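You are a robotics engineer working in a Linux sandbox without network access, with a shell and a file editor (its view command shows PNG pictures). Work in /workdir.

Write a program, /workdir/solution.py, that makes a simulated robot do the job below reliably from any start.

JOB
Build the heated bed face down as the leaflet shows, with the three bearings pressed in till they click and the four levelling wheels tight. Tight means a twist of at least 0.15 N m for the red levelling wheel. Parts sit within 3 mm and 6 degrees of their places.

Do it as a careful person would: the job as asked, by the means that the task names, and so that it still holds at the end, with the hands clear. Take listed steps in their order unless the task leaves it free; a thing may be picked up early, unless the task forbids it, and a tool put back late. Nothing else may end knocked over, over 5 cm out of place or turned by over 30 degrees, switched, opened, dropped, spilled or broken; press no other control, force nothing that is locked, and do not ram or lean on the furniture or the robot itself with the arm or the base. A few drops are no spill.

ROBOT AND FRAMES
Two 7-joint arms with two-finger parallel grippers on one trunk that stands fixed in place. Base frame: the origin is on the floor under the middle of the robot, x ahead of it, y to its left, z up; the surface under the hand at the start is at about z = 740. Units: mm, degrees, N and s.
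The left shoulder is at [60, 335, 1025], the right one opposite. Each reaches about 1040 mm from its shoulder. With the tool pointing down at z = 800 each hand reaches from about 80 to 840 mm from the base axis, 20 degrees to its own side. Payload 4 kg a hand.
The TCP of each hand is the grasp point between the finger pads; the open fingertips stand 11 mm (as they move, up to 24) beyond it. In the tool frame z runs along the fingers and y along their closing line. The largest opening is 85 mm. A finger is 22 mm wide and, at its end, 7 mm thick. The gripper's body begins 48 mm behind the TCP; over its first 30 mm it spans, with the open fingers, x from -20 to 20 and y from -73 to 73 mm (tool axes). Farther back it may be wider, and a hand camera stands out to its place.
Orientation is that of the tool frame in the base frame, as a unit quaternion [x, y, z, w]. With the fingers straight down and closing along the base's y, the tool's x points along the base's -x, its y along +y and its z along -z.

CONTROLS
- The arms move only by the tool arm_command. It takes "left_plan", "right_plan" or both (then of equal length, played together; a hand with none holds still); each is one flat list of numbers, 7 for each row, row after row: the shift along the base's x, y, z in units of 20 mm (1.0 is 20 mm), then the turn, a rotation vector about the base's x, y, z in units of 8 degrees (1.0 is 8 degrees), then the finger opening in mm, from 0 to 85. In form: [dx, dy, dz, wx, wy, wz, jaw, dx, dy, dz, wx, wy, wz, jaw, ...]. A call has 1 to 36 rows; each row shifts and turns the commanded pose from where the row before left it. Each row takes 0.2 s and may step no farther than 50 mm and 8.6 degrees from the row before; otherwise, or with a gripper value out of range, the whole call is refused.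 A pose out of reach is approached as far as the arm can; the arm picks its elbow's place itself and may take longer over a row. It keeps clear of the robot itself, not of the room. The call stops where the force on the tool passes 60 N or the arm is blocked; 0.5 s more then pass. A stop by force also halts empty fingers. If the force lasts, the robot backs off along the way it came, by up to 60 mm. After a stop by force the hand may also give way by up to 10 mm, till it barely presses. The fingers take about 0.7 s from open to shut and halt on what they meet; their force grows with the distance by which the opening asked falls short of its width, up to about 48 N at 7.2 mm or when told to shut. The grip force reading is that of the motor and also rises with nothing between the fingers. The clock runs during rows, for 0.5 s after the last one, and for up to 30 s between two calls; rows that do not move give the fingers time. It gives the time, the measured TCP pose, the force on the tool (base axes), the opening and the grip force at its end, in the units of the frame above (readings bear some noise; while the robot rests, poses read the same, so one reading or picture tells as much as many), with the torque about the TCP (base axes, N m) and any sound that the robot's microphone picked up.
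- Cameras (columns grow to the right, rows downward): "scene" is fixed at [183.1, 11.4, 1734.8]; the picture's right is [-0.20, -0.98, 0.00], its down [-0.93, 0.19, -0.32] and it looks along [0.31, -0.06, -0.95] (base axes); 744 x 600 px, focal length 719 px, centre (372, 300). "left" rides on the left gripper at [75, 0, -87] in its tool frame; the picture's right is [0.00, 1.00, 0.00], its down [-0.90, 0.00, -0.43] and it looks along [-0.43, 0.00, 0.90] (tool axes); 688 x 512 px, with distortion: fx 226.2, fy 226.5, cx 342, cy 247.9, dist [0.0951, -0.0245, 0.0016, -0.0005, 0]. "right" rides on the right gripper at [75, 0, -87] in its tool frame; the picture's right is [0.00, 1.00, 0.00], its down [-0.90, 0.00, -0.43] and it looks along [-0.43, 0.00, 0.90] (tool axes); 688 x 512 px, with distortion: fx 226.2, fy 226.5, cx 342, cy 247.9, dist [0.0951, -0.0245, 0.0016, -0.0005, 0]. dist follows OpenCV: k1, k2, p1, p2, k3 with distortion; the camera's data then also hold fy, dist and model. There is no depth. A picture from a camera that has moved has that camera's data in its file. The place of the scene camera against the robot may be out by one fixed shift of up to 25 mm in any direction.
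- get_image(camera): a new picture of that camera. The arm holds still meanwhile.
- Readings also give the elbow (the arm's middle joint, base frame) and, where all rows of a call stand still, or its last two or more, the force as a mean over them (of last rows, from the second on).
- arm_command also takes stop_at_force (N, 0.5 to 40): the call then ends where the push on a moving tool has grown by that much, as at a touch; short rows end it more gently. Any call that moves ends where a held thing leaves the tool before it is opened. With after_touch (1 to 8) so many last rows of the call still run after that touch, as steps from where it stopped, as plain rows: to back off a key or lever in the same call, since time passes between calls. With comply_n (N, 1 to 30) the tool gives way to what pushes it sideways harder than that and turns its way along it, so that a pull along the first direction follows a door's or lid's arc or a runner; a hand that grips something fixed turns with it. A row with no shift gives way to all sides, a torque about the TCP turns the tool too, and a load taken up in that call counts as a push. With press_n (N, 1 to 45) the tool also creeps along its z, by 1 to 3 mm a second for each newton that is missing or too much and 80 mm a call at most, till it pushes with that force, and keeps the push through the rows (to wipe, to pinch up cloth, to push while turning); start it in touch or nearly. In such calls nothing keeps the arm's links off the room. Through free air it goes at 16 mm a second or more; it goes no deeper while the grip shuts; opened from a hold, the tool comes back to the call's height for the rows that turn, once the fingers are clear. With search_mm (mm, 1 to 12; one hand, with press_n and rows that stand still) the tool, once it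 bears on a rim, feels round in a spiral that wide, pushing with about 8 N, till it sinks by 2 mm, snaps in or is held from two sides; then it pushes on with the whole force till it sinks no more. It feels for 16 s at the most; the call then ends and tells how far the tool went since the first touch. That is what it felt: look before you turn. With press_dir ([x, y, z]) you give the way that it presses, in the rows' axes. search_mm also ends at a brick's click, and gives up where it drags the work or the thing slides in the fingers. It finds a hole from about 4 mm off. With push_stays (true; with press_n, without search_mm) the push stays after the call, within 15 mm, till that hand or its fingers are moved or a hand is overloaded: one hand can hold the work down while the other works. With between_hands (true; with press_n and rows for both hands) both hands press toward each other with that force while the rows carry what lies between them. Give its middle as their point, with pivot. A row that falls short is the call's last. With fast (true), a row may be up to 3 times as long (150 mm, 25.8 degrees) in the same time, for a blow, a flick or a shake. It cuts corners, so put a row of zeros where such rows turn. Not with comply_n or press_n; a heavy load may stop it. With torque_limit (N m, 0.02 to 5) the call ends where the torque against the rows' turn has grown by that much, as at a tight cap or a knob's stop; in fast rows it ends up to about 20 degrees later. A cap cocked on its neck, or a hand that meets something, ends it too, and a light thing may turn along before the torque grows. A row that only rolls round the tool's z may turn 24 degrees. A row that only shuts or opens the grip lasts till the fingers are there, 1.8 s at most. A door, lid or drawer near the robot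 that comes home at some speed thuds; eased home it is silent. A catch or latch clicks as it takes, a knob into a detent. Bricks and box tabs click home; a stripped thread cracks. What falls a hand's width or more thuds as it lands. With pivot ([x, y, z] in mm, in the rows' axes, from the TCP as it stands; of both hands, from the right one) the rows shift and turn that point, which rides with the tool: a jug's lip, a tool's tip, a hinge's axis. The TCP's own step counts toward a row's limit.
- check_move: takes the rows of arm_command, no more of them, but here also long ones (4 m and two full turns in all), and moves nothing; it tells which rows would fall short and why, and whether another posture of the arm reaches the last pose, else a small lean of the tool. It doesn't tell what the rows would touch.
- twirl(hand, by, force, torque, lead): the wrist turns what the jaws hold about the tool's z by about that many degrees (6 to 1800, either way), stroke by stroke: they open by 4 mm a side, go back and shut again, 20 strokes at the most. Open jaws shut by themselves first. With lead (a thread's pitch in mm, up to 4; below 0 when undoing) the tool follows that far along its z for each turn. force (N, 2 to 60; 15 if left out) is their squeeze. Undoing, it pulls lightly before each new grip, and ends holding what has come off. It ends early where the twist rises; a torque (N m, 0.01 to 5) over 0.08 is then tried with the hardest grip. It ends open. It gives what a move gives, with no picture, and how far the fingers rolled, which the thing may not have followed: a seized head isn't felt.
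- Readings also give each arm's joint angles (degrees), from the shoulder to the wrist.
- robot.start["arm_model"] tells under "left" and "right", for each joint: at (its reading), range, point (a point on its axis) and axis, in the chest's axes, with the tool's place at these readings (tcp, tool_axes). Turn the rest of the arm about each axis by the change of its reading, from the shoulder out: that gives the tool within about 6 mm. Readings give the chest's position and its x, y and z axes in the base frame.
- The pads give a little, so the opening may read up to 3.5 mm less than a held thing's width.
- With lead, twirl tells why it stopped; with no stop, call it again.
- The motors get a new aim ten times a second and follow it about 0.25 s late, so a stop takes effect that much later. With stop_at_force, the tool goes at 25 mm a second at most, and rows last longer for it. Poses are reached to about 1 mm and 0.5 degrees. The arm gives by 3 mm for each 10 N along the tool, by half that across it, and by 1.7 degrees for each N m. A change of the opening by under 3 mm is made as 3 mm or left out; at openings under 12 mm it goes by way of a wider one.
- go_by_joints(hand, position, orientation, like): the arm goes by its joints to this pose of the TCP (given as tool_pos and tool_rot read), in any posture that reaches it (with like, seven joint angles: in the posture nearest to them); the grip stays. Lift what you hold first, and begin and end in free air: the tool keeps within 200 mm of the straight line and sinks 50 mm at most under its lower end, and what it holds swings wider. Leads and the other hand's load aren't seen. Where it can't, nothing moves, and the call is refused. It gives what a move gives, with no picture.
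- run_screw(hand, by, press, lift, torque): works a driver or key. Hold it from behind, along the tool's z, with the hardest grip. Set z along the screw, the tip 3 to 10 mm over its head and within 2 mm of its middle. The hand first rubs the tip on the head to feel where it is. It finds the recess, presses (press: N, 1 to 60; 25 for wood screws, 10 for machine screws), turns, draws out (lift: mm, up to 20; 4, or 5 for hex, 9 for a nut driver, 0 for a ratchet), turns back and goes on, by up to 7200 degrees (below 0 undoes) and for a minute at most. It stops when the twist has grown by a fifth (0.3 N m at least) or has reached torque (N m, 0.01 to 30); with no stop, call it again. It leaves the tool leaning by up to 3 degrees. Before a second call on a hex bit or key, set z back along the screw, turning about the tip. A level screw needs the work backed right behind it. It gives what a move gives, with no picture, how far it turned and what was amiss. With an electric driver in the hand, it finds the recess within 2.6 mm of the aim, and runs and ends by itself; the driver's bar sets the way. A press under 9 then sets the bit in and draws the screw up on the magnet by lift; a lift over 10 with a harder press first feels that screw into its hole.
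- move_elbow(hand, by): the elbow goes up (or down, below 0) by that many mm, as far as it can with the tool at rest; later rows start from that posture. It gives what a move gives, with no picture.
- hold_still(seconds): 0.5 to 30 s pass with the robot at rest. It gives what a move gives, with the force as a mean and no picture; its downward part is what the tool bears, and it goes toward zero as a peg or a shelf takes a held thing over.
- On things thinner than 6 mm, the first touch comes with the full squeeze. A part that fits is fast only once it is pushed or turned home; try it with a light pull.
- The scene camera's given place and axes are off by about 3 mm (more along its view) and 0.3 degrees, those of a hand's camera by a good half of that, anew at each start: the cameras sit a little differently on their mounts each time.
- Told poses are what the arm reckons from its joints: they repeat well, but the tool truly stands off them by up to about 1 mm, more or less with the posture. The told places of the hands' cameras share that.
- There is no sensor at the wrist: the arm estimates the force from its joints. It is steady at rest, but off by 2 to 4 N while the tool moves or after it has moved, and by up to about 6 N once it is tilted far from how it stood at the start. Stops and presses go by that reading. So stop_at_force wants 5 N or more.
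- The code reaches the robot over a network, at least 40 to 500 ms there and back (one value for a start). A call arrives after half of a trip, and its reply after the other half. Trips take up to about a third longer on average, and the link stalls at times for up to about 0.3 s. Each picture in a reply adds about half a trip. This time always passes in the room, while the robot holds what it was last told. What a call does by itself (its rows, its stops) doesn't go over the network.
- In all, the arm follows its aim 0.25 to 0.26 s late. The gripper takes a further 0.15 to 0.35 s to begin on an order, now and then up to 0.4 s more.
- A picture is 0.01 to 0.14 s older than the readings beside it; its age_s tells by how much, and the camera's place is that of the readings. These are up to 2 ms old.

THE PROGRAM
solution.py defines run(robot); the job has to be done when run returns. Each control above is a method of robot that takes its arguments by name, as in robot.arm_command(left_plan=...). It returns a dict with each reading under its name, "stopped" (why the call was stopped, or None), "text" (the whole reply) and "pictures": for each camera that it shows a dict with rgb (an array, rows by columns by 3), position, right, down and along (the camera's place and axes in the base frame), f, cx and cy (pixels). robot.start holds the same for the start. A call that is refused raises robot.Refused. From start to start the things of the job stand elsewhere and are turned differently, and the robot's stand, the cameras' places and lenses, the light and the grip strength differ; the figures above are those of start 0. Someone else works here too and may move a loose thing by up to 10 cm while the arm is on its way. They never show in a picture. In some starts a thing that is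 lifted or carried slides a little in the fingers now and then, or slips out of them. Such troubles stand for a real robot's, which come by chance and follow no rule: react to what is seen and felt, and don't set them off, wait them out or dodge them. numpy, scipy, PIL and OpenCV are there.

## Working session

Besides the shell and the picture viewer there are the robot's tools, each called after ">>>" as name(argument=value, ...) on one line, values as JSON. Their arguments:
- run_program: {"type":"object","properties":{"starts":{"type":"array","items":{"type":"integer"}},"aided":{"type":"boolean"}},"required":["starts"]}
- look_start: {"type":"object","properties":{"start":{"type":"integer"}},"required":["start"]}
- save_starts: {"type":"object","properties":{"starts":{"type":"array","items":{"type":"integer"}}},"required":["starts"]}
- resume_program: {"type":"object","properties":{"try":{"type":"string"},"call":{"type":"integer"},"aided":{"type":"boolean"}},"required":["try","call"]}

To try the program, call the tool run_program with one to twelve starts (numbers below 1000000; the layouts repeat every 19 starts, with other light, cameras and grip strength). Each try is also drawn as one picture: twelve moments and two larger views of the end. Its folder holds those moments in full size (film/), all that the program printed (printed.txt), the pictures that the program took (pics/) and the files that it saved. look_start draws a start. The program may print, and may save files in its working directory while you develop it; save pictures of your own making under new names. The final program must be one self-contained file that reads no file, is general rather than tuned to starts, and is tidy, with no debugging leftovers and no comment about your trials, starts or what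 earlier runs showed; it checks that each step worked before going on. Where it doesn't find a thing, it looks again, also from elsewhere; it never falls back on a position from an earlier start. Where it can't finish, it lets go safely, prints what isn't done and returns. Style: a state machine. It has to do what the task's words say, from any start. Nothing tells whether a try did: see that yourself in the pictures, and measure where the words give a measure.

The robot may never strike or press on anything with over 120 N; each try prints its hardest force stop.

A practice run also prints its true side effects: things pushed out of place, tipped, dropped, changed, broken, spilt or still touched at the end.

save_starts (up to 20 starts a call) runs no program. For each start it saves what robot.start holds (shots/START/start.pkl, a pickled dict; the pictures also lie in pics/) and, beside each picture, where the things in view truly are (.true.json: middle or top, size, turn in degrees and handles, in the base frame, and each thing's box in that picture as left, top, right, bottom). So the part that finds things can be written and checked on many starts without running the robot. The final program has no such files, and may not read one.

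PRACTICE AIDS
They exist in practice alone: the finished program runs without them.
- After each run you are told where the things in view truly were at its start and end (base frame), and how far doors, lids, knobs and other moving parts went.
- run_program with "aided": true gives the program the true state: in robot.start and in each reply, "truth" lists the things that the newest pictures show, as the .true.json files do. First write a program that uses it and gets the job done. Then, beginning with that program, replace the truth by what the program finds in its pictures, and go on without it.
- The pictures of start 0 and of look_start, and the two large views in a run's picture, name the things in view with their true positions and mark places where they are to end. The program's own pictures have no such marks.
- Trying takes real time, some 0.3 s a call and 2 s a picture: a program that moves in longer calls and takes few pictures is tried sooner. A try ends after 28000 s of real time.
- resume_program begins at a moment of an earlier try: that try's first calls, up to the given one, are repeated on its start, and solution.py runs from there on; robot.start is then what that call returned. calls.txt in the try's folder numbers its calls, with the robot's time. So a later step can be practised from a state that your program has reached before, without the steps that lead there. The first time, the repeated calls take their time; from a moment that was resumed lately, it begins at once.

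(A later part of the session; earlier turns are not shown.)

```bash
cd /workdir/dev; wc -l p*.py; cat p0_head.py p1_geo.py p2_parts.py
```

```text
    12 p0_head.py
   143 p1_geo.py
   138 p2_parts.py
   481 p3_see.py
   133 p4_arm.py
   221 p5_bench.py
   179 p6_plan.py
   509 p7_hands.py
   219 p8_job.py
  2035 total
"""Builds the heated bed of the leaflet: cork pads, cable bracket, spacers, carriage, bearings, wheels.

Lengths are in mm, angles in degrees, places in the robot's base frame.
"""
import functools
import itertools

import cv2
import numpy as np
from scipy import fft, ndimage
from scipy.optimize import least_squares
from scipy.spatial.transform import Rotation


# ---------------------------------------------------------------- geometry

UP = np.array([0.0, 0.0, 1.0])
TOOL_DOWN = np.diag([-1.0, 1.0, -1.0])
CAMERA_AT = np.array([75.0, 0.0, -87.7])
CAMERA_AXES = Rotation.from_euler("y", 25.5, degrees=True).as_matrix()[[1, 0, 2]] * [[1], [-1], [1]]


def turn(vector):
    return Rotation.from_rotvec(np.array(vector, float), degrees=True).as_matrix()


def turn_vector(matrix):
    return Rotation.from_matrix(matrix).as_rotvec(degrees=True)


def spin(yaw):
    return turn([0.0, 0.0, yaw])


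def heading(yaw):
    return np.array([np.cos(np.radians(yaw)), np.sin(np.radians(yaw)), 0.0])


def bearing_of(vector):
    return float(np.degrees(np.arctan2(vector[1], vector[0])))


def wrap(angle, period=360.0):
    return (angle + period / 2) % period - period / 2


def unit(vectors):
    return vectors / np.maximum(np.linalg.norm(vectors, axis=-1, keepdims=True), 1e-9)


def apart(a, b):
    """Distance in the bench's plane."""
    return float(np.hypot(a[0] - b[0], a[1] - b[1]))


def at_height(point, z):
    return np.array([point[0], point[1], z], float)


def lean_of(axis):
    """The turn about a level axis that takes the upright to this one."""
    return unit(np.cross(UP, axis)) * np.degrees(np.arccos(np.clip(axis[2], -1, 1)))


class Pose:
    """A place and an orientation; calling it carries points from its own frame into the outer one."""

    def __init__(self, p, R=None):
        self.p = np.array(p, float)
        self.R = np.eye(3) if R is None else R

    def __call__(self, points):
        return np.asarray(points, float) @ self.R.T + self.p

    def __mul__(self, other):
        return Pose(self(other.p), self.R @ other.R)

    def inverse(self):
        return Pose(-self.p @ self.R, self.R.T)

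    def moved(self, shift=(0, 0, 0), by=(0, 0, 0)):
        return Pose(self.p + shift, turn(by) @ self.R)

    @property
    def yaw(self):
        return bearing_of(self.R[:, 0])

    @property
    def lean(self):
        return lean_of(self.R[:, 2])

    def levelled(self, z):
        return Pose(at_height(self.p, z), spin(self.yaw))


def box(x0, x1, y0, y1, z0, z1):
    return np.array(list(itertools.product((x0, x1), (y0, y1), (z0, z1))), float)


def circle(radius, z, x=0.0, y=0.0, n=36):
    a = np.arange(n) * 2 * np.pi / n
    return np.c_[x + radius * np.cos(a), y + radius * np.sin(a), np.full(n, float(z))]


def cylinder(radius, z0, z1, x=0.0, y=0.0, n=36):
    return np.vstack([circle(radius, z0, x, y, n), circle(radius, z1, x, y, n)])


def stroke(a, b, step=2.5):
    """Edge samples (place, direction) from a to b; seen from above, the brighter side is on the left."""
    a, b = np.array(a, float), np.array(b, float)
    n = max(2, int(np.linalg.norm(b - a) / step))
    return np.c_[a + np.outer((np.arange(n) + 0.5) / n, b - a), np.tile(unit(b - a), (n, 1))]


def frame_edges(x0, x1, y0, y1, z, inset=2.0, sides="SENW"):
    """Edge samples of a rectangle that is brighter inside."""
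    lines = {"S": ((x0 + inset, y0, z), (x1 - inset, y0, z)), "E": ((x1, y0 + inset, z), (x1, y1 - inset, z)),
             "N": ((x1 - inset, y1, z), (x0 + inset, y1, z)), "W": ((x0, y1 - inset, z), (x0, y0 + inset, z))}
    return np.vstack([stroke(*lines[side]) for side in sides])


def ring_edges(radius, z, x=0.0, y=0.0, n=24):
    """Edge samples of a circle that is brighter inside."""
    points = circle(radius, z, x, y, n)
    return np.c_[points, np.cross(UP, unit(points - [x, y, z]))]


def darker(edges):
    return edges * [1, 1, 1, -1, -1, -1]


def finger_reach(opening):
    """How far the fingertips stand beyond the TCP: they swing forward on their links as they shut."""
    return float(np.sqrt(57.5 ** 2 - (opening / 2 - 5.6) ** 2)) - 33.6


def gripper_solids(opening):
    """Convex pieces of the gripper in the tool frame."""
    tip, half = finger_reach(opening), opening / 2
    solids = [box(-18, 18, -38, 38, -80, -50)]
    for side in (1, -1):
        pad = box(-11, 11, half, half + 7, tip - 38, tip)
        back = np.vstack([box(-8, 8, half + 6, half + 13, tip - 7, tip - 7), box(-8, 8, half + 6, half + 15, tip - 38, tip - 38)])
        heel = np.vstack([box(-14, 14, half + 3, half + 26, tip - 36, tip - 36), box(-19, 19, half - 2, half + 32, tip - 52, tip - 44)])
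        links = np.vstack([box(-19, 19, half - 2, half + 32, tip - 52, tip - 44), box(-19, 19, 3, 72, -80, -75)])
        solids += [piece * [1, side, 1] for piece in (pad, back, heel, links)]
    return solids


@functools.lru_cache(maxsize=None)
def gripper_points(opening):
    """Points all over the gripper and its camera, in the tool frame."""
    solids = gripper_solids(opening) + [box(20, 100, -25, 25, -125, -68)]
    return np.vstack([a + np.outer([0, 0.25, 0.5, 0.75, 1], b - a) for solid in solids for a, b in itertools.combinations(solid, 2)])


# ---------------------------------------------------------------- the parts

class Grip:
    """Where a part is taken: its width there, the fingertips' place, and the tool's yaws in the part's frame."""

    def __init__(self, width, tip, turns=(90, -90), spare=14.0):
        self.width, self.tip, self.turns, self.opening = width, np.array(tip, float), turns, width + spare


class Shape:
    """A kind of part, in its own frame, with the origin at its underside.

    solids: its convex pieces of one colour; others: the rest of it; marks: edges between light and dark on
    its upper faces; period: the turn after which it looks the same; rough: how ragged its outline is; gaps:
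    how many pixels may lie between its patches of colour; clue: a light and a dark spot that tell its ends apart.
    rests are the shapes that it has when it lies on one side or another, its upright self first.
    """

    def __init__(self, name, count, colour, solids, grip=None, marks=None, others=(), period=360.0, rough=0.0, gaps=1,
                 clue=None):
        self.name, self.count, self.colour, self.solids, self.grip = name, count, colour, solids, grip
        self.marks = np.zeros((0, 6)) if marks is None else marks
        self.bodies = solids + list(others)
        self.period, self.rough, self.gaps, self.clue = period, rough, gaps, clue
        self.low, self.high = np.vstack(solids).min(0), np.vstack(solids).max(0)
        self.height = self.high[2]
        self.radius = float(np.linalg.norm(np.vstack(self.bodies)[:, :2], axis=1).max())
        self.upright, self.rests = self, [self]

    def may_tip(self, angle, width, turns, period):
        """Adds a rest in which the part has tipped over about its y axis; it is then gripped along that axis."""
        solids = [solid @ turn([0, angle, 0]).T for solid in self.solids]
        low, high = np.vstack(solids).min(0), np.vstack(solids).max(0)
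        solids = [solid - at_height((low + high) / 2, low[2]) for solid in solids]
        self.rests.append(Shape(self.name, 0, self.colour, solids, Grip(width, (0, 0, 2), turns), period=period))
        self.rests[-1].upright = self

    @property
    def tipped(self):
        return self.upright is not self

    def middle(self, pose):
        return pose((self.low + self.high) / 2)

    def turns(self):
        """The turns about its upright axis that leave it as it was."""
        return np.arange(0, 360, self.period or 15.0)


BENCH = 740.0
BENCH_AREA = np.array([[315.0, -540.0], [920.0, 540.0]])
PLATE_TOP = 3.0
SCREW_TOP = 38.0
SCREWS = [np.array([x, y, 0.0]) for x, y in ((-62, 62), (62, 62), (62, -62), (-62, -62))]
HOLDERS = [np.array([x, y, 0.0]) for x, y in ((-23, 26), (23, 26), (0, -26))]


def on_bench(point):
    return bool(np.all((point[:2] > BENCH_AREA[0]) & (point[:2] < BENCH_AREA[1])))


def plate_marks():
    marks = [darker(frame_edges(-72.8, 72.8, -72.8, 72.8, 3.1, inset=5))]
    marks += [frame_edges(x - 1.05, x + 1.05, -34, 34, 5.6, sides="EW") for x in (-53.5, -6.5, 6.5, 53.5)]
    marks += [frame_edges(x - 14, x + 14, y - 1.05, y + 1.05, 5.6, sides="NS") for x in (-30, 30) for y in (-50.5, 50.5)]
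    return np.vstack(marks)


def carriage_solids():
    solids = [box(-14, 14, -6, 6, 3, 22)]
    for x, y, _ in HOLDERS:
        solids += [box(x - 15, x + 15, y - 10.5, y + 10.5, 3, 8), box(x - 11, x + 11, y - 10.5, y + 10.5, 3, 16)]
    return solids


def carriage_marks():
    eye = ring_edges(9.8, 3, 62, 62, 28)
    corner = np.vstack([stroke((42, 1, 3), (42, 26, 3)), stroke((43, 28.7, 3), (61.3, 51, 3)), eye[eye[:, 0] + eye[:, 1] > 116],
                        stroke((51.2, 60.7, 3), (29, 41, 3)), darker(ring_edges(3.3, 3, 62, 62, 16))])
    half = np.vstack([corner, darker(corner * [-1, 1, 1, -1, 1, 1])])
    return np.vstack([half, half * [-1, -1, 1, -1, -1, 1]])


def carriage_frame():
    arms = [np.vstack([cylinder(9.8, 0, 3, x, y, 12), cylinder(9.5, 0, 3, x * 0.55, y * 0.52, 12)]) for x, y, _ in SCREWS]
    return [box(-42, 42, -41, 41, 0, 3)] + arms


ALL_ROUND = tuple(range(0, 360, 15))
PLATE = Shape("plate", 1, None, [box(-75, 75, -75, 75, 0, PLATE_TOP)], marks=plate_marks(),
              others=[cylinder(2.5, 0, SCREW_TOP, x, y, 8) for x, y, _ in SCREWS], clue=[(-66, 37, 3), (66, -37, 3)])
PAD = Shape("cork pad", 2, "cork", [box(-21, 21, -48, 48, 0, 10)], Grip(42, (0, 0, 3.5)), period=180.0, gaps=2)
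BRACKET = Shape("cable bracket", 1, "blue",
                [box(-10, 10, -10, 14, 3, 7), box(-10, 10, 14, 42, 0, 7), box(-10, -6, 14, 42, 0, 17), box(6, 10, 14, 42, 0, 17)],
                Grip(20, (0, 26, 5)), darker(ring_edges(2.9, 7, n=16)), clue=[(0, 8, 7), (0, 0, 7)])
LONG_SPACER = Shape("long spacer", 3, "orange", [cylinder(7.9, 0, 18)], Grip(16, (0, 0, 6), ALL_ROUND),
                    darker(ring_edges(3.1, 18)), period=0.0)
SHORT_SPACER = Shape("short spacer", 1, "grey", [cylinder(7.9, 0, 14)], Grip(16, (0, 0, 4), ALL_ROUND),
                     darker(ring_edges(3.1, 14)), period=0.0)
CARRIAGE = Shape("carriage", 1, "green", carriage_solids(), Grip(28, (0, 0, 6)), carriage_marks(), carriage_frame(), gaps=12)
WHEEL = Shape("levelling wheel", 4, "red", [cylinder(20.5, 3, 15, n=60), cylinder(7, 0, 15)], Grip(42, (0, 0, 4), ALL_ROUND),
              darker(ring_edges(2.9, 15, n=16)), period=0.0, rough=0.7)
BEARING = Shape("bearing", 3, "pale", [cylinder(7.5, -12, 12, n=24)[:, [2, 0, 1]] + 7.5 * UP], Grip(24, (0, 0, 5.7), spare=10),
                period=180.0)
TRAY = Shape("bearing tray", 1, "pale", [box(-73, 73, -20, 20, 0, 9)], marks=frame_edges(-73, 73, -20, 20, 9), period=180.0)

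LONG_SPACER.may_tip(90, 16, (0, 180), 180.0)
SHORT_SPACER.may_tip(90, 16, (0, 180), 180.0)
BEARING.may_tip(90, 15, ALL_ROUND, 0.0)
BRACKET.may_tip(-90, 52, (0,), 360.0)
BRACKET.may_tip(90, 52, (180,), 360.0)
BRACKET.may_tip(180, 52, (0, 180), 360.0)

LOOSE_SHAPES = (TRAY, CARRIAGE, PAD, BRACKET, LONG_SPACER, SHORT_SPACER, WHEEL)
TRAY_POCKETS = [Pose([x, 0, 4.5]) for x in (-50, 0, 50)]
WHEEL_SEATED = 24.0


class Seat:
    """Where a part belongs on the plate, and how far above that it first meets what it goes on or into."""

    def __init__(self, shape, place, rise):
        self.shape, self.place, self.rise = shape, Pose(place), rise


def on_screw(shape, screw, z, underside=0.0):
    return Seat(shape, screw + z * UP, SCREW_TOP - z - underside)


PAD_SEATS = [Seat(PAD, (x, 0, PLATE_TOP), 2.6) for x in (-30, 30)]
BRACKET_SEAT = on_screw(BRACKET, SCREWS[0], 0.0, underside=3.0)
SPACER_SEATS = [on_screw(LONG_SPACER, screw, PLATE_TOP) for screw in SCREWS[1:]] + [on_screw(SHORT_SPACER, SCREWS[0], 7.0)]
CARRIAGE_SEAT = Seat(CARRIAGE, (0, 0, 21.0), SCREW_TOP - 21.0)
BEARING_SEATS = [Seat(BEARING, holder + 27.0 * UP, 7.0) for holder in HOLDERS]
WHEEL_SEATS = [on_screw(WHEEL, screw, WHEEL_SEATED + 3.0) for screw in SCREWS]
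SEATS = PAD_SEATS + [BRACKET_SEAT] + SPACER_SEATS + [CARRIAGE_SEAT] + BEARING_SEATS + WHEEL_SEATS
```

```bash
cd /workdir/dev; cat p3_see.py
```

```text
# ---------------------------------------------------------------- pictures

MAT_CHROMA = np.array([-0.19, -0.08])
# Hue, its tolerance, and the least and greatest saturation, in the plane of log(red/green), log(blue/green).
COLOURS = {"red": (-4, 20, 0.65, 9), "orange": (-42, 19, 0.58, 9), "cork": (-54, 22, 0.24, 0.85),
           "blue": (122, 28, 0.33, 9), "green": (-146, 22, 0.38, 9), "grey": (118, 48, 0.035, 0.36),
           "mat": (-157, 38, 0.08, 0.45), "wood": (-55, 45, 0.035, 0.26)}


def chroma_of(rgb):
    logs = np.log(rgb + 6.0)
    return logs[..., [0, 2]] - logs[..., 1:2]


def white_balance(rgb):
    """Channel gains that give the cutting mat its known colour."""
    patch = cv2.blur(rgb[20:rgb.shape[0] // 2].astype(np.float32), (5, 5)).reshape(-1, 3)
    chroma = chroma_of(patch[(patch[:, 1] > 60) & (patch[:, 1] < 245)])
    mat = chroma[(np.abs(chroma - [-0.3, -0.11]) < [0.2, 0.22]).all(1)]
    if len(mat) < 2000:
        return np.ones(3)
    red, blue = np.exp(MAT_CHROMA - np.median(mat, 0))
    return np.array([red, 1.0, blue])


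def ramp(values, start, end):
    return np.clip((values - start) / (end - start), 0, 1)


def filled(point_sets, shape):
    """Mask of the convex hulls of sets of points (column, row)."""
    mask = np.zeros(shape, np.uint8)
    for points in point_sets:
        cv2.fillConvexPoly(mask, np.round(cv2.convexHull(points.astype(np.float32)) * 8).astype(np.int32), 1, shift=3)
    return mask > 0


def grown(mask, by):
    return cv2.dilate(mask.view(np.uint8), cv2.getStructuringElement(cv2.MORPH_ELLIPSE, (2 * by + 1, 2 * by + 1))) > 0


def shrunk(mask, by):
    return ~grown(~mask, by)


def centroid(mask):
    return np.array([columns.mean(), rows.mean()]) if len(rows) else np.zeros(2)


class View:
    """A picture of a hand camera, with the pose of the tool and the corrected pose of the camera."""

    def __init__(self, picture, opening, mount, gains):
        self.opening = opening
        self.focal = np.array([picture["f"], picture.get("fy", picture["f"])], float)
        self.centre = np.array([picture["cx"], picture["cy"]], float)
        self.dist = np.array(picture.get("dist", np.zeros(5)), float)
        self.rgb = cv2.GaussianBlur(picture["rgb"].astype(np.float32) * np.float32(gains), (0, 0), 0.6)
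        self.size = self.rgb.shape[1::-1]
        axes = np.array([picture["right"], picture["down"], picture["along"]], float)
        R = Rotation.from_matrix(axes.T @ CAMERA_AXES).as_matrix()
        self.tool = Pose(np.asarray(picture["position"], float) - R @ CAMERA_AT, R)
        self.set_mount(mount)
        self.hidden = self.cover([self.tool(s) for s in gripper_solids(opening)], 1)
        self.layers = {}

    def set_mount(self, mount):
        self.camera = self.tool * Pose(CAMERA_AT + mount[:3], turn(mount[3:]) @ CAMERA_AXES.T)

    def project(self, points):
        local = (np.asarray(points, float) - self.camera.p) @ self.camera.R
        flat = local[..., :2] / np.maximum(local[..., 2:], 1.0)
        length = np.maximum(np.linalg.norm(flat, axis=-1, keepdims=True), 1.9)
        return self.centre + self.focal * self.distort(flat * 1.9 / length) * np.minimum(length / 1.9, 5.0)

    def distort(self, flat):
        k1, k2, p1, p2, k3 = self.dist
        x, y = flat[..., 0], flat[..., 1]
        r2 = x * x + y * y
        scale = 1 + r2 * (k1 + r2 * (k2 + r2 * k3))
        return np.stack([x * scale + 2 * p1 * x * y + p2 * (r2 + 2 * x * x),
                         y * scale + p1 * (r2 + 2 * y * y) + 2 * p2 * x * y], -1)

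    def ground(self, pixels, z):
        """The points at height z that the pixels show."""
        target = (np.asarray(pixels, float) - self.centre) / self.focal
        flat = target
        for _ in range(12):
            flat = flat + 0.8 * (target - self.distort(flat))
        rays = np.concatenate([flat, np.ones_like(flat[..., :1])], -1) @ self.camera.R.T
        return self.camera.p + rays * (z - self.camera.p[2]) / np.minimum(rays[..., 2:], -1e-3)

    def inside(self, pixels, margin=3):
        return np.all((pixels >= margin) & (pixels <= np.array(self.size) - 1 - margin), axis=-1)

    def cover(self, solids, grow=0):
        """Mask of the pixels that the convex solids fill."""
        return grown(filled([self.project(solid) for solid in solids], self.size[::-1]), grow)

    @staticmethod
    def sample(layer, pixels):
        pixels = pixels.astype(np.float32)
        grid = pixels if pixels.ndim == 3 else pixels[None]
        if grid.size == 0:
            return np.zeros(pixels.shape[:-1] + layer.shape[2:], np.float32)
        values = cv2.remap(layer, grid[..., 0], grid[..., 1], cv2.INTER_LINEAR, borderMode=cv2.BORDER_REPLICATE)
        return values if pixels.ndim == 3 else values[0]

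    def open_to(self, pixels, hidden=None):
        hidden = self.hidden if hidden is None else self.hidden | hidden
        return self.inside(pixels) & (self.sample(hidden.view(np.uint8), pixels) == 0)

    def layer(self, name):
        """Brightness, or how much each pixel has the named colour (0 to 1)."""
        if name not in self.layers:
            if name == "light":
                self.layers[name] = self.rgb.mean(2)
            elif name == "chroma":
                a, b = np.moveaxis(chroma_of(cv2.GaussianBlur(self.rgb, (0, 0), 0.6)), -1, 0)
                self.layers[name] = np.degrees(np.arctan2(b, a)), np.hypot(a, b)
            elif name == "pale":
                self.layers[name] = (1 - self.layer("mat")) * ramp(self.layer("chroma")[1], 0.24, 0.14)
            elif name == "midtone":
                light, mat = self.layer("light"), self.layer("mat")
                share = light * (mat.sum() + 1) / ((light * mat).sum() + 150)
                self.layers[name] = ramp(share, 0.42, 0.55) * ramp(share, 1.2, 1.05)
            else:
                hue, saturation = self.layer("chroma")
                wanted, tolerance, least, most = COLOURS[name]
                self.layers[name] = (ramp(np.abs(wrap(hue - wanted)), 1.25 * tolerance, 0.75 * tolerance)
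                                     * ramp(saturation, 0.75 * least, 1.25 * least)
                                     * ramp(saturation, 1.15 * most, 0.85 * most)).astype(np.float32)
        return self.layers[name]


def carried(pose, edges):
    return np.c_[pose(edges[:, :3]), edges[:, 3:] @ pose.R.T]


def find_edges(view, edges, reach, colour=None, hidden=None):
    """Looks across each edge sample for its step in the picture: to the brighter side, or into the colour.

    Gives which samples are in sight, which were found, and for all their pixels and normals.
    """
    pixels = view.project(edges[:, :3])
    if len(edges) == 0:
        return np.zeros(0, bool), np.zeros(0, bool), pixels, pixels
    along = unit(view.project(edges[:, :3] + 0.3 * edges[:, 3:]) - pixels)
    normals = np.c_[along[:, 1], -along[:, 0]]
    steps = np.arange(-reach - 1, reach + 1.01, 0.5)
    across = pixels[:, None] + steps[:, None] * normals[:, None]
    half = 0.6 * normals[:, None]
    change = view.sample(view.rgb, across + half) - view.sample(view.rgb, across - half)
    if colour is None:
        slopes, weights = change.mean(2), 1.0
    else:
        layer = view.layer(colour)
        slopes = np.linalg.norm(change, axis=2) / 1.5
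        weights = ramp(view.sample(layer, across + 3 * half) - view.sample(layer, across - 3 * half), 0.15, 0.8)[:, 1:-1]
    slopes = ndimage.convolve1d(slopes, [0.25, 0.5, 0.25], axis=1, mode="nearest")
    peaks = (slopes[:, 1:-1] >= slopes[:, :-2]) & (slopes[:, 1:-1] > slopes[:, 2:])
    merit = np.where(peaks, slopes[:, 1:-1], 0) * weights * np.exp(-0.5 * (steps[1:-1] / reach) ** 2)
    best, rows = merit.argmax(1) + 1, np.arange(len(edges))
    before, peak, after = slopes[rows, best - 1], slopes[rows, best], slopes[rows, best + 1]
    offsets = steps[best] + np.clip(0.25 * (before - after) / np.minimum(before - 2 * peak + after, -1e-6), -0.5, 0.5)
    seen = view.open_to(pixels + normals, hidden) & view.open_to(pixels - normals, hidden)
    return seen, seen & (merit.max(1, initial=0) > 2.5), pixels + offsets[:, None] * normals, normals


def outline(view, shape, pose):
    """Edge samples, in the part's frame, along its outline as this view shows it."""
    if not shape.colour:
        return np.zeros((0, 6))
    corners = [view.project(pose(solid)) for solid in shape.solids]
    hulls = [cv2.convexHull(c.astype(np.float32), clockwise=True, returnPoints=False)[:, 0] for c in corners]
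    samples = []
    for k, (solid, pixels, hull) in enumerate(zip(shape.solids, corners, hulls)):
        ring = np.r_[hull, hull[:1]]
        run = np.r_[0, np.cumsum(np.linalg.norm(np.diff(pixels[ring], axis=0), axis=1))]
        marks = np.arange(0.5, run[-1], max(1.5, run[-1] / 160))
        side = np.searchsorted(run, marks) - 1
        part = ((marks - run[side]) / (run[side + 1] - run[side]))[:, None]
        a, b = solid[ring[side]], solid[ring[side + 1]]
        edges = np.c_[a + (b - a) * part, unit(b - a)]
        spots = view.project(pose(edges[:, :3]))
        along = unit(pixels[ring[side + 1]] - pixels[ring[side]])
        beyond = spots + np.c_[-along[:, 1], along[:, 0]]
        keep = np.ones(len(edges), bool)
        for j, (other, other_hull) in enumerate(zip(corners, hulls)):
            if j != k:
                polygon = other[other_hull]
                sides, offsets = np.roll(polygon, -1, 0) - polygon, beyond[:, None] - polygon
                keep &= (sides[:, 0] * offsets[..., 1] - sides[:, 1] * offsets[..., 0] > 0).any(1)
        samples.append(edges[keep])
    return np.vstack(samples)


class Sighting:
    """A part's pose as fitted to a picture; support is the share of its visible edges that agree with it."""

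    def __init__(self, view, pose, support, count, spread):
        self.pose, self.support, self.count, self.spread = pose, support, count, spread
        self.distance = float(np.linalg.norm(pose.p - view.camera.p))
        self.merit = support


ON_BENCH = (20, 20, 0.01, 0.01, 0.01, 30)


def fit_to_all(views, masks, shape, pose, freedom, reaches, frame=None):
    """Fits a part's edges to the pictures. freedom tells how far it may shift and turn along the frame's axes.

    Blur makes bright things look a little larger, so each kind of edge may also swell as a whole.
    """
    axes = np.eye(3) if frame is None else frame
    centre = pose([0, 0, shape.height / 2])
    stiffness = np.diag(1 / np.r_[freedom, 0.4, 0.4] ** 2)
    if shape.period == 0 and frame is None:
        stiffness[5, 5] = 1e4

    def posed(x):
        R = turn(axes @ x[3:6])
        return Pose(centre + axes @ x[:3] + R @ (pose.p - centre), R @ pose.R)

    def misses(x):
        now = posed(x)
        return np.concatenate([((view.project(now(points)) - pixels) * normals).sum(1) + x[kind]
                               for view, kind, points, pixels, normals in pairs])

    slack = shape.rough * views[0].focal[0] / np.linalg.norm(centre - views[0].camera.p)
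    x, normal, in_sight = np.zeros(8), stiffness, 0
    for reach in reaches:
        now, pairs, in_sight = posed(x), [], 0
        for view, hidden in zip(views, masks):
            for kind, edges, colour in ((6, shape.marks, None), (7, outline(view, shape, now), shape.colour)):
                seen, found, pixels, normals = find_edges(view, carried(now, edges), reach + slack, colour, hidden)
                pairs.append((view, kind, edges[found, :3], pixels[found], normals[found]))
                in_sight += int(seen.sum())
        for scale in (reach / 2, reach / 3, reach / 4):
            miss = misses(x)
            slope = np.stack([(misses(x + 0.02 * step) - miss) / 0.02 for step in np.eye(8)], 1)
            weighted = slope.T / (1 + (miss / (scale + 2 * slack)) ** 2) / 0.8 ** 2
            normal = weighted @ slope + stiffness
            x = x - np.linalg.solve(normal, weighted @ miss + stiffness @ x)
    count = int((np.abs(misses(x)) < 0.8 + slack).sum())
    return Sighting(views[0], posed(x), count / max(in_sight, 1), count, np.sqrt(np.diag(np.linalg.inv(normal))))


def fit(view, shape, pose, freedom=ON_BENCH, reaches=(5, 3, 2, 1.5), hidden=None, frame=None):
    return fit_to_all([view], [hidden], shape, pose, freedom, reaches, frame)


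def colour_match(view, shape, pose, hidden):
    """How well the part's colour fills its outline and stops there (0 to 1), and how much of it is in sight."""
    corners = [view.project(pose(solid)) for solid in shape.solids]
    low = np.floor(np.vstack(corners).min(0)).astype(int) - 8
    size = np.ceil(np.vstack(corners).max(0)).astype(int) + 8 - low
    if size.max() > 600:
        return 0.0, 0.0
    pixels = np.stack(np.meshgrid(np.arange(size[0]), np.arange(size[1])), -1) + low
    colour, seen = view.sample(view.layer(shape.colour), pixels), view.open_to(pixels, hidden)
    body = filled([c - low for c in corners], size[::-1])
    core, halo = shrunk(body, 1) & seen, grown(body, 5) & ~grown(body, 2) & seen
    if core.sum() < 10 or halo.sum() < 10:
        return 0.0, 0.0
    return float(colour[core].mean() - colour[halo].mean()), float(seen[body].mean())


def guess_by_colour(view, shape, rests, hidden):
    """Poses that explain the blobs of the part's colour; rests are the ways that it may lie, at the origin."""
    blobs = (view.layer(shape.colour) > 0.5) & ~view.hidden & ~hidden
    count, labels, boxes, centres = cv2.connectedComponentsWithStats(shrunk(grown(blobs, shape.gaps), shape.gaps).view(np.uint8))
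    guesses = []
    for k in range(1, count):
        if boxes[k, 4] < 25 or not on_bench(view.ground(centres[k], BENCH + shape.height / 2)):
            continue
        low = np.maximum(boxes[k, :2] - boxes[k, 2:4].max() // 2, 0)
        high = boxes[k, :2] + boxes[k, 2:4] + boxes[k, 2:4].max() // 2
        window = np.s_[low[1]:high[1], low[0]:high[0]]
        blob, free = (labels[window] == k) & blobs[window], ~view.hidden[window] & ~hidden[window]
        middle, trials = centroid(blob), []
        for rest in rests:
            inner = rest(np.vstack(shape.solids).mean(0))
            pose = rest.moved(view.ground(middle + low, inner[2]) - inner)
            body = filled([view.project(pose(solid)) - low for solid in shape.solids], blob.shape) & free
            if 0.3 < blob.sum() / max(body.sum(), 1) < 2.2:
                pose = pose.moved(view.ground(middle + low, inner[2]) - view.ground(centroid(body) + low, inner[2]))
                body = filled([view.project(pose(solid)) - low for solid in shape.solids], blob.shape) & free
                trials.append(((body & blob).sum() / (body | blob).sum(), pose))
        trials.sort(key=lambda trial: -trial[0])
        guesses += [pose for overlap, pose in trials[:4] if overlap > 0.4]
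    return guesses


def guess_by_marks(view, shape, near, radius, yaws, hidden, z):
    """The poses, with the origin at height z, at which the part's marks best match a top view of the bench."""
    step = 2.0
    n = fft.next_fast_len(int(2 * (radius + np.linalg.norm(shape.marks[:, :2], axis=1).max()) / step) + 4)
    x, y = np.meshgrid((np.arange(n) - n / 2) * step + near[0], (np.arange(n) - n / 2) * step + near[1])
    pixels = view.project(np.stack([x, y, np.full_like(x, z + shape.marks[:, 2].mean())], -1))
    down, across = np.gradient(cv2.GaussianBlur(np.log(view.sample(view.layer("light"), pixels) + 10), (0, 0), 0.7))
    slopes = (across + 1j * down) / np.sqrt(across ** 2 + down ** 2 + 0.05 ** 2) * view.open_to(pixels, hidden)
    spectrum, allowed = fft.fft2(slopes.astype(np.complex64)), np.maximum(abs(x - near[0]), abs(y - near[1])) <= radius
    trials = []
    for yaw in yaws:
        edges = carried(Pose([0, 0, 0], spin(yaw)), shape.marks)
        cells = np.round(edges[:, :2] / step).astype(int) % n
        kernel = np.zeros((n, n), np.complex64)
        np.add.at(kernel, (cells[:, 1], cells[:, 0]), -edges[:, 4] + 1j * edges[:, 3])
        scores = fft.ifft2(spectrum * fft.fft2(kernel).conj()).real * allowed
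        best = scores.argmax()
        trials.append((scores.flat[best], Pose([x.flat[best], y.flat[best], z], spin(yaw))))
    trials.sort(key=lambda trial: -trial[0])
    return [pose for _, pose in trials[:4]]


def share_in_sight(view, shape, pose, hidden=None):
    corners = pose(np.vstack(shape.solids))
    return float(view.open_to(view.project(np.vstack([corners, (corners + corners.mean(0)) / 2])), hidden).mean())


def judged(view, shape, guess, hidden, freedom=ON_BENCH):
    """Fits a guess, and weighs it by its edges, its colour and the spots that tell its ends apart."""
    sighting = fit(view, shape, guess, freedom, (6, 4, 2.5, 1.5), hidden)
    if shape.colour:
        match, shown = colour_match(view, shape, sighting.pose, hidden)
        sighting.merit *= ramp(match, 0.2, 0.7) * ramp(shown, 0.45, 0.8)
    else:
        sighting.merit *= ramp(sighting.count / len(shape.marks), 0.1, 0.4)
    if shape.clue:
        spots = view.project(sighting.pose(shape.clue))
        light, dark = view.sample(view.layer("light"), spots) + 5
        sighting.merit *= ramp(light / dark, 1.0, 1.4) if view.open_to(spots, hidden).all() else 0.6
    return sighting


def sits(view, shape, pose, hidden=None):
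    """Whether the picture shows the part at that pose."""
    hidden = view.hidden if hidden is None else hidden
    sighting = fit(view, shape, pose, (3, 3, 0.01, 0.01, 0.01, 5), (6, 4, 2.5, 1.5), hidden)
    skew = abs(wrap(sighting.pose.yaw - pose.yaw)) if shape.period else 0.0
    match, _ = colour_match(view, shape, sighting.pose, hidden)
    dbg('  check', (pose.inverse() * sighting.pose).p, 'skew %.1f sup %.2f match %.2f' % (skew, sighting.support, match))
    return apart(sighting.pose.p, pose.p) < 2.2 and (skew < 4 or shape is BRACKET) and sighting.support > 0.35 and match > 0.2


def search(view, shape, hidden, near, radius, rests=None):
    """Sightings of the shape within a radius of a place, the best first, one for each spot."""
    guesses = []
    if shape in (PLATE, CARRIAGE, TRAY):
        guesses += guess_by_marks(view, shape, near, min(radius, 400), np.arange(0, 180, 3.0), hidden, BENCH)
        guesses += [pose.moved(by=180 * UP) for pose in guesses if shape.period > 180]
    if shape.colour:
        rests = rests or [Pose([0, 0, BENCH], spin(yaw)) for yaw in np.arange(0, max(shape.period, 1), 7.5)]
        guesses += guess_by_colour(view, shape, rests, hidden)
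    kept = []
    for sighting in sorted((judged(view, shape, guess, hidden) for guess in guesses if apart(guess.p, near) < 1.5 * radius),
                           key=lambda sighting: -sighting.merit):
        if sighting.merit > 0.35 and all(apart(shape.middle(sighting.pose), shape.middle(other.pose)) > 14 for other in kept):
            kept.append(sighting)
    return kept


def vote(views, shape, near, radius, masks):
    """Poses of the shape that the views agree on, the surest first, each as the nearest camera saw it."""
    found = [search(view, shape, mask, near, radius) for view, mask in zip(views, masks)]
    ranked = []
    for sighting in sorted(itertools.chain(*found), key=lambda sighting: sighting.distance / sighting.merit):
        middle = shape.middle(sighting.pose)
        if all(apart(middle, shape.middle(pose)) > 22 for _, pose in ranked):
            score = 0.0
            for view, mask, others in zip(views, masks, found):
                merits = [other.merit for other in others if apart(middle, shape.middle(other.pose)) < 22]
                plain = share_in_sight(view, shape, sighting.pose, mask) > 0.95 and np.linalg.norm(middle - view.camera.p) < 450
                score += max(merits, default=-0.4 * plain)
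            ranked.append((score, sighting.pose))
    return [pose for score, pose in sorted(ranked, key=lambda entry: -entry[0]) if score > 0.3]


class Silhouettes:
    """One part's colour in several pictures, from which its pose in space can be told however it lies."""

    def __init__(self, shape, views, masks):
        self.shape, self.views, self.masks = shape, views, [mask | view.hidden for view, mask in zip(views, masks)]
        self.worths = [np.where(mask, 0, 2 * view.layer(shape.colour) - 1) for view, mask in zip(views, self.masks)]

    def spots(self, near, radius):
        """The middles of the places that show the colour from all sides."""
        steps = np.arange(-radius, radius + 1, 4.0)
        points = np.stack(np.meshgrid(near[0] + steps, near[1] + steps, BENCH + np.arange(4, 50, 4.0)), -1)
        sights, votes = 0.7, 0.0
        for view, mask in zip(self.views, self.masks):
            pixels = view.project(points.reshape(len(steps), -1, 3))
            seen, colour = view.open_to(pixels, mask), cv2.GaussianBlur(view.layer(self.shape.colour), (0, 0), 2.0)
            sights, votes = sights + seen, votes + seen * view.sample(colour, pixels)
        weights = ndimage.uniform_filter((votes / sights).reshape(points.shape[:3]), 3, mode="nearest") ** 4
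        points, weights = points[weights > 0.02], weights[weights > 0.02]
        spots = []
        while len(points) and len(spots) < 6:
            spot = points[np.argmax(weights * np.exp(-np.linalg.norm((points - near)[:, :2], axis=1) / radius))]
            for _ in range(4):
                close = np.linalg.norm((points - spot)[:, :2], axis=1) < self.shape.radius + 4
                spot = np.average(points[close], 0, weights[close])
            spots.append(spot)
            points, weights = points[~close], weights[~close]
        return spots

    def gain(self, rest, pose):
        """How many pixels of the colour the part would cover, less the others that it would."""
        total = 0.0
        for view, worth in zip(self.views, self.worths):
            corners = [view.project(pose(solid)) for solid in rest.solids]
            low = np.clip(np.vstack(corners).min(0).astype(int), 0, np.array(view.size) - 1)
            high = np.maximum(np.vstack(corners).max(0).astype(int), low) + 2
            window = worth[low[1]:high[1], low[0]:high[0]]
            total += window[filled([c - low for c in corners], window.shape)].sum()
        return total

    def guesses(self, rest, spot):
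        """Poses of one rest near the spot that cover the colour well."""
        middle = np.vstack(rest.solids).mean(0)

        def posed(x):
            R = turn([x[3], x[4], 0]) @ spin(x[5])
            return Pose(x[:3] - R @ middle, R)

        def merit(x):
            pose = posed(x)
            sunk = max(BENCH - pose(np.vstack(rest.solids))[:, 2].min(), 0)
            gain = self.gain(rest, pose)
            return gain - abs(gain) * (0.004 * np.hypot(x[3], x[4]) + 0.02 * sunk)

        starts = [np.r_[spot, 0, 0, yaw] for yaw in np.arange(0, max(rest.period, 1), 15)]
        for x in sorted(starts, key=merit)[-3:]:
            best = merit(x)
            for size in [6] * 3 + [3] * 3 + [1.5] * 2:
                for move in np.vstack([np.eye(6), -np.eye(6)]) * size * [1, 1, 1, 3, 3, 3]:
                    best, x = max((best, x), (merit(x + move), x + move), key=lambda trial: trial[0])
            yield posed(x)

    def judge(self, rest, guess):
        """Fits the guess to the edges; gives how well edges and colour agree with the result (0 to 1), and that."""
        sighting = fit_to_all(self.views, self.masks, rest, guess, (4, 4, 4, 6, 6, 10), (5, 3, 2, 1.5))
        matches, shown = np.transpose([colour_match(view, rest, sighting.pose, mask) for view, mask in zip(self.views, self.masks)])
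        merit = sighting.support * (matches @ shown) / max(shown.sum(), 1.5)
        dbg('    rest', self.shape.rests.index(rest), rest.middle(sighting.pose), 'yaw %.0f' % sighting.pose.yaw, sighting.pose.lean[:2], 'sup %.2f merit %.2f' % (sighting.support, merit), matches)
        return merit * ramp(np.linalg.norm(sighting.pose.lean), 400, 0), rest, sighting.pose

    def find(self, near, radius):
        """The merit, rest and pose of the likeliest find within a radius of a place."""
        finds = [self.judge(rest, guess) for spot in self.spots(near, radius)
                 for rest in self.shape.rests for guess in self.guesses(rest, spot)]
        return max(finds, key=lambda find: find[0], default=(0.0, None, None))


def calibrate(views, plate):
    """Finds how the camera sits on its mount from several pictures of the bare plate; gives that and the plate's pose."""
    def plate_in(x, k):
        return Pose(plate.p + [x[6], x[7], 0] + x[10 + 3 * k:13 + 3 * k], spin(x[8]) @ plate.R)

    def misses(x, finds):
        errors = [x / spreads]
        for k, (view, (_, found, pixels, normals)) in enumerate(zip(views, finds)):
            view.set_mount(x[:6])
            offsets = view.project(plate_in(x, k)(PLATE.marks[found, :3])) - pixels[found]
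            miss = (offsets * normals[found]).sum(1) + x[9]
            errors.append(miss / np.sqrt(1 + np.abs(miss) / 0.4) / 0.6)
        return np.concatenate(errors)

    spreads = np.r_[[1.7] * 3, [0.4] * 3, 10, 10, 10, 0.4, [0.25] * 3 * len(views)]
    x = np.zeros(len(spreads))
    for reach in (7, 4, 2.5, 1.5):
        for view in views:
            view.set_mount(x[:6])
        finds = [find_edges(view, carried(plate_in(x, k), PLATE.marks), reach) for k, view in enumerate(views)]
        x = least_squares(misses, x, args=(finds,), x_scale=spreads, max_nfev=12).x
    support = sum(found.sum() for _, found, _, _ in finds) / max(sum(seen.sum() for seen, _, _, _ in finds), 1)
    return x[:6], Pose(plate.p + [x[6], x[7], 0], spin(x[8]) @ plate.R), support
```

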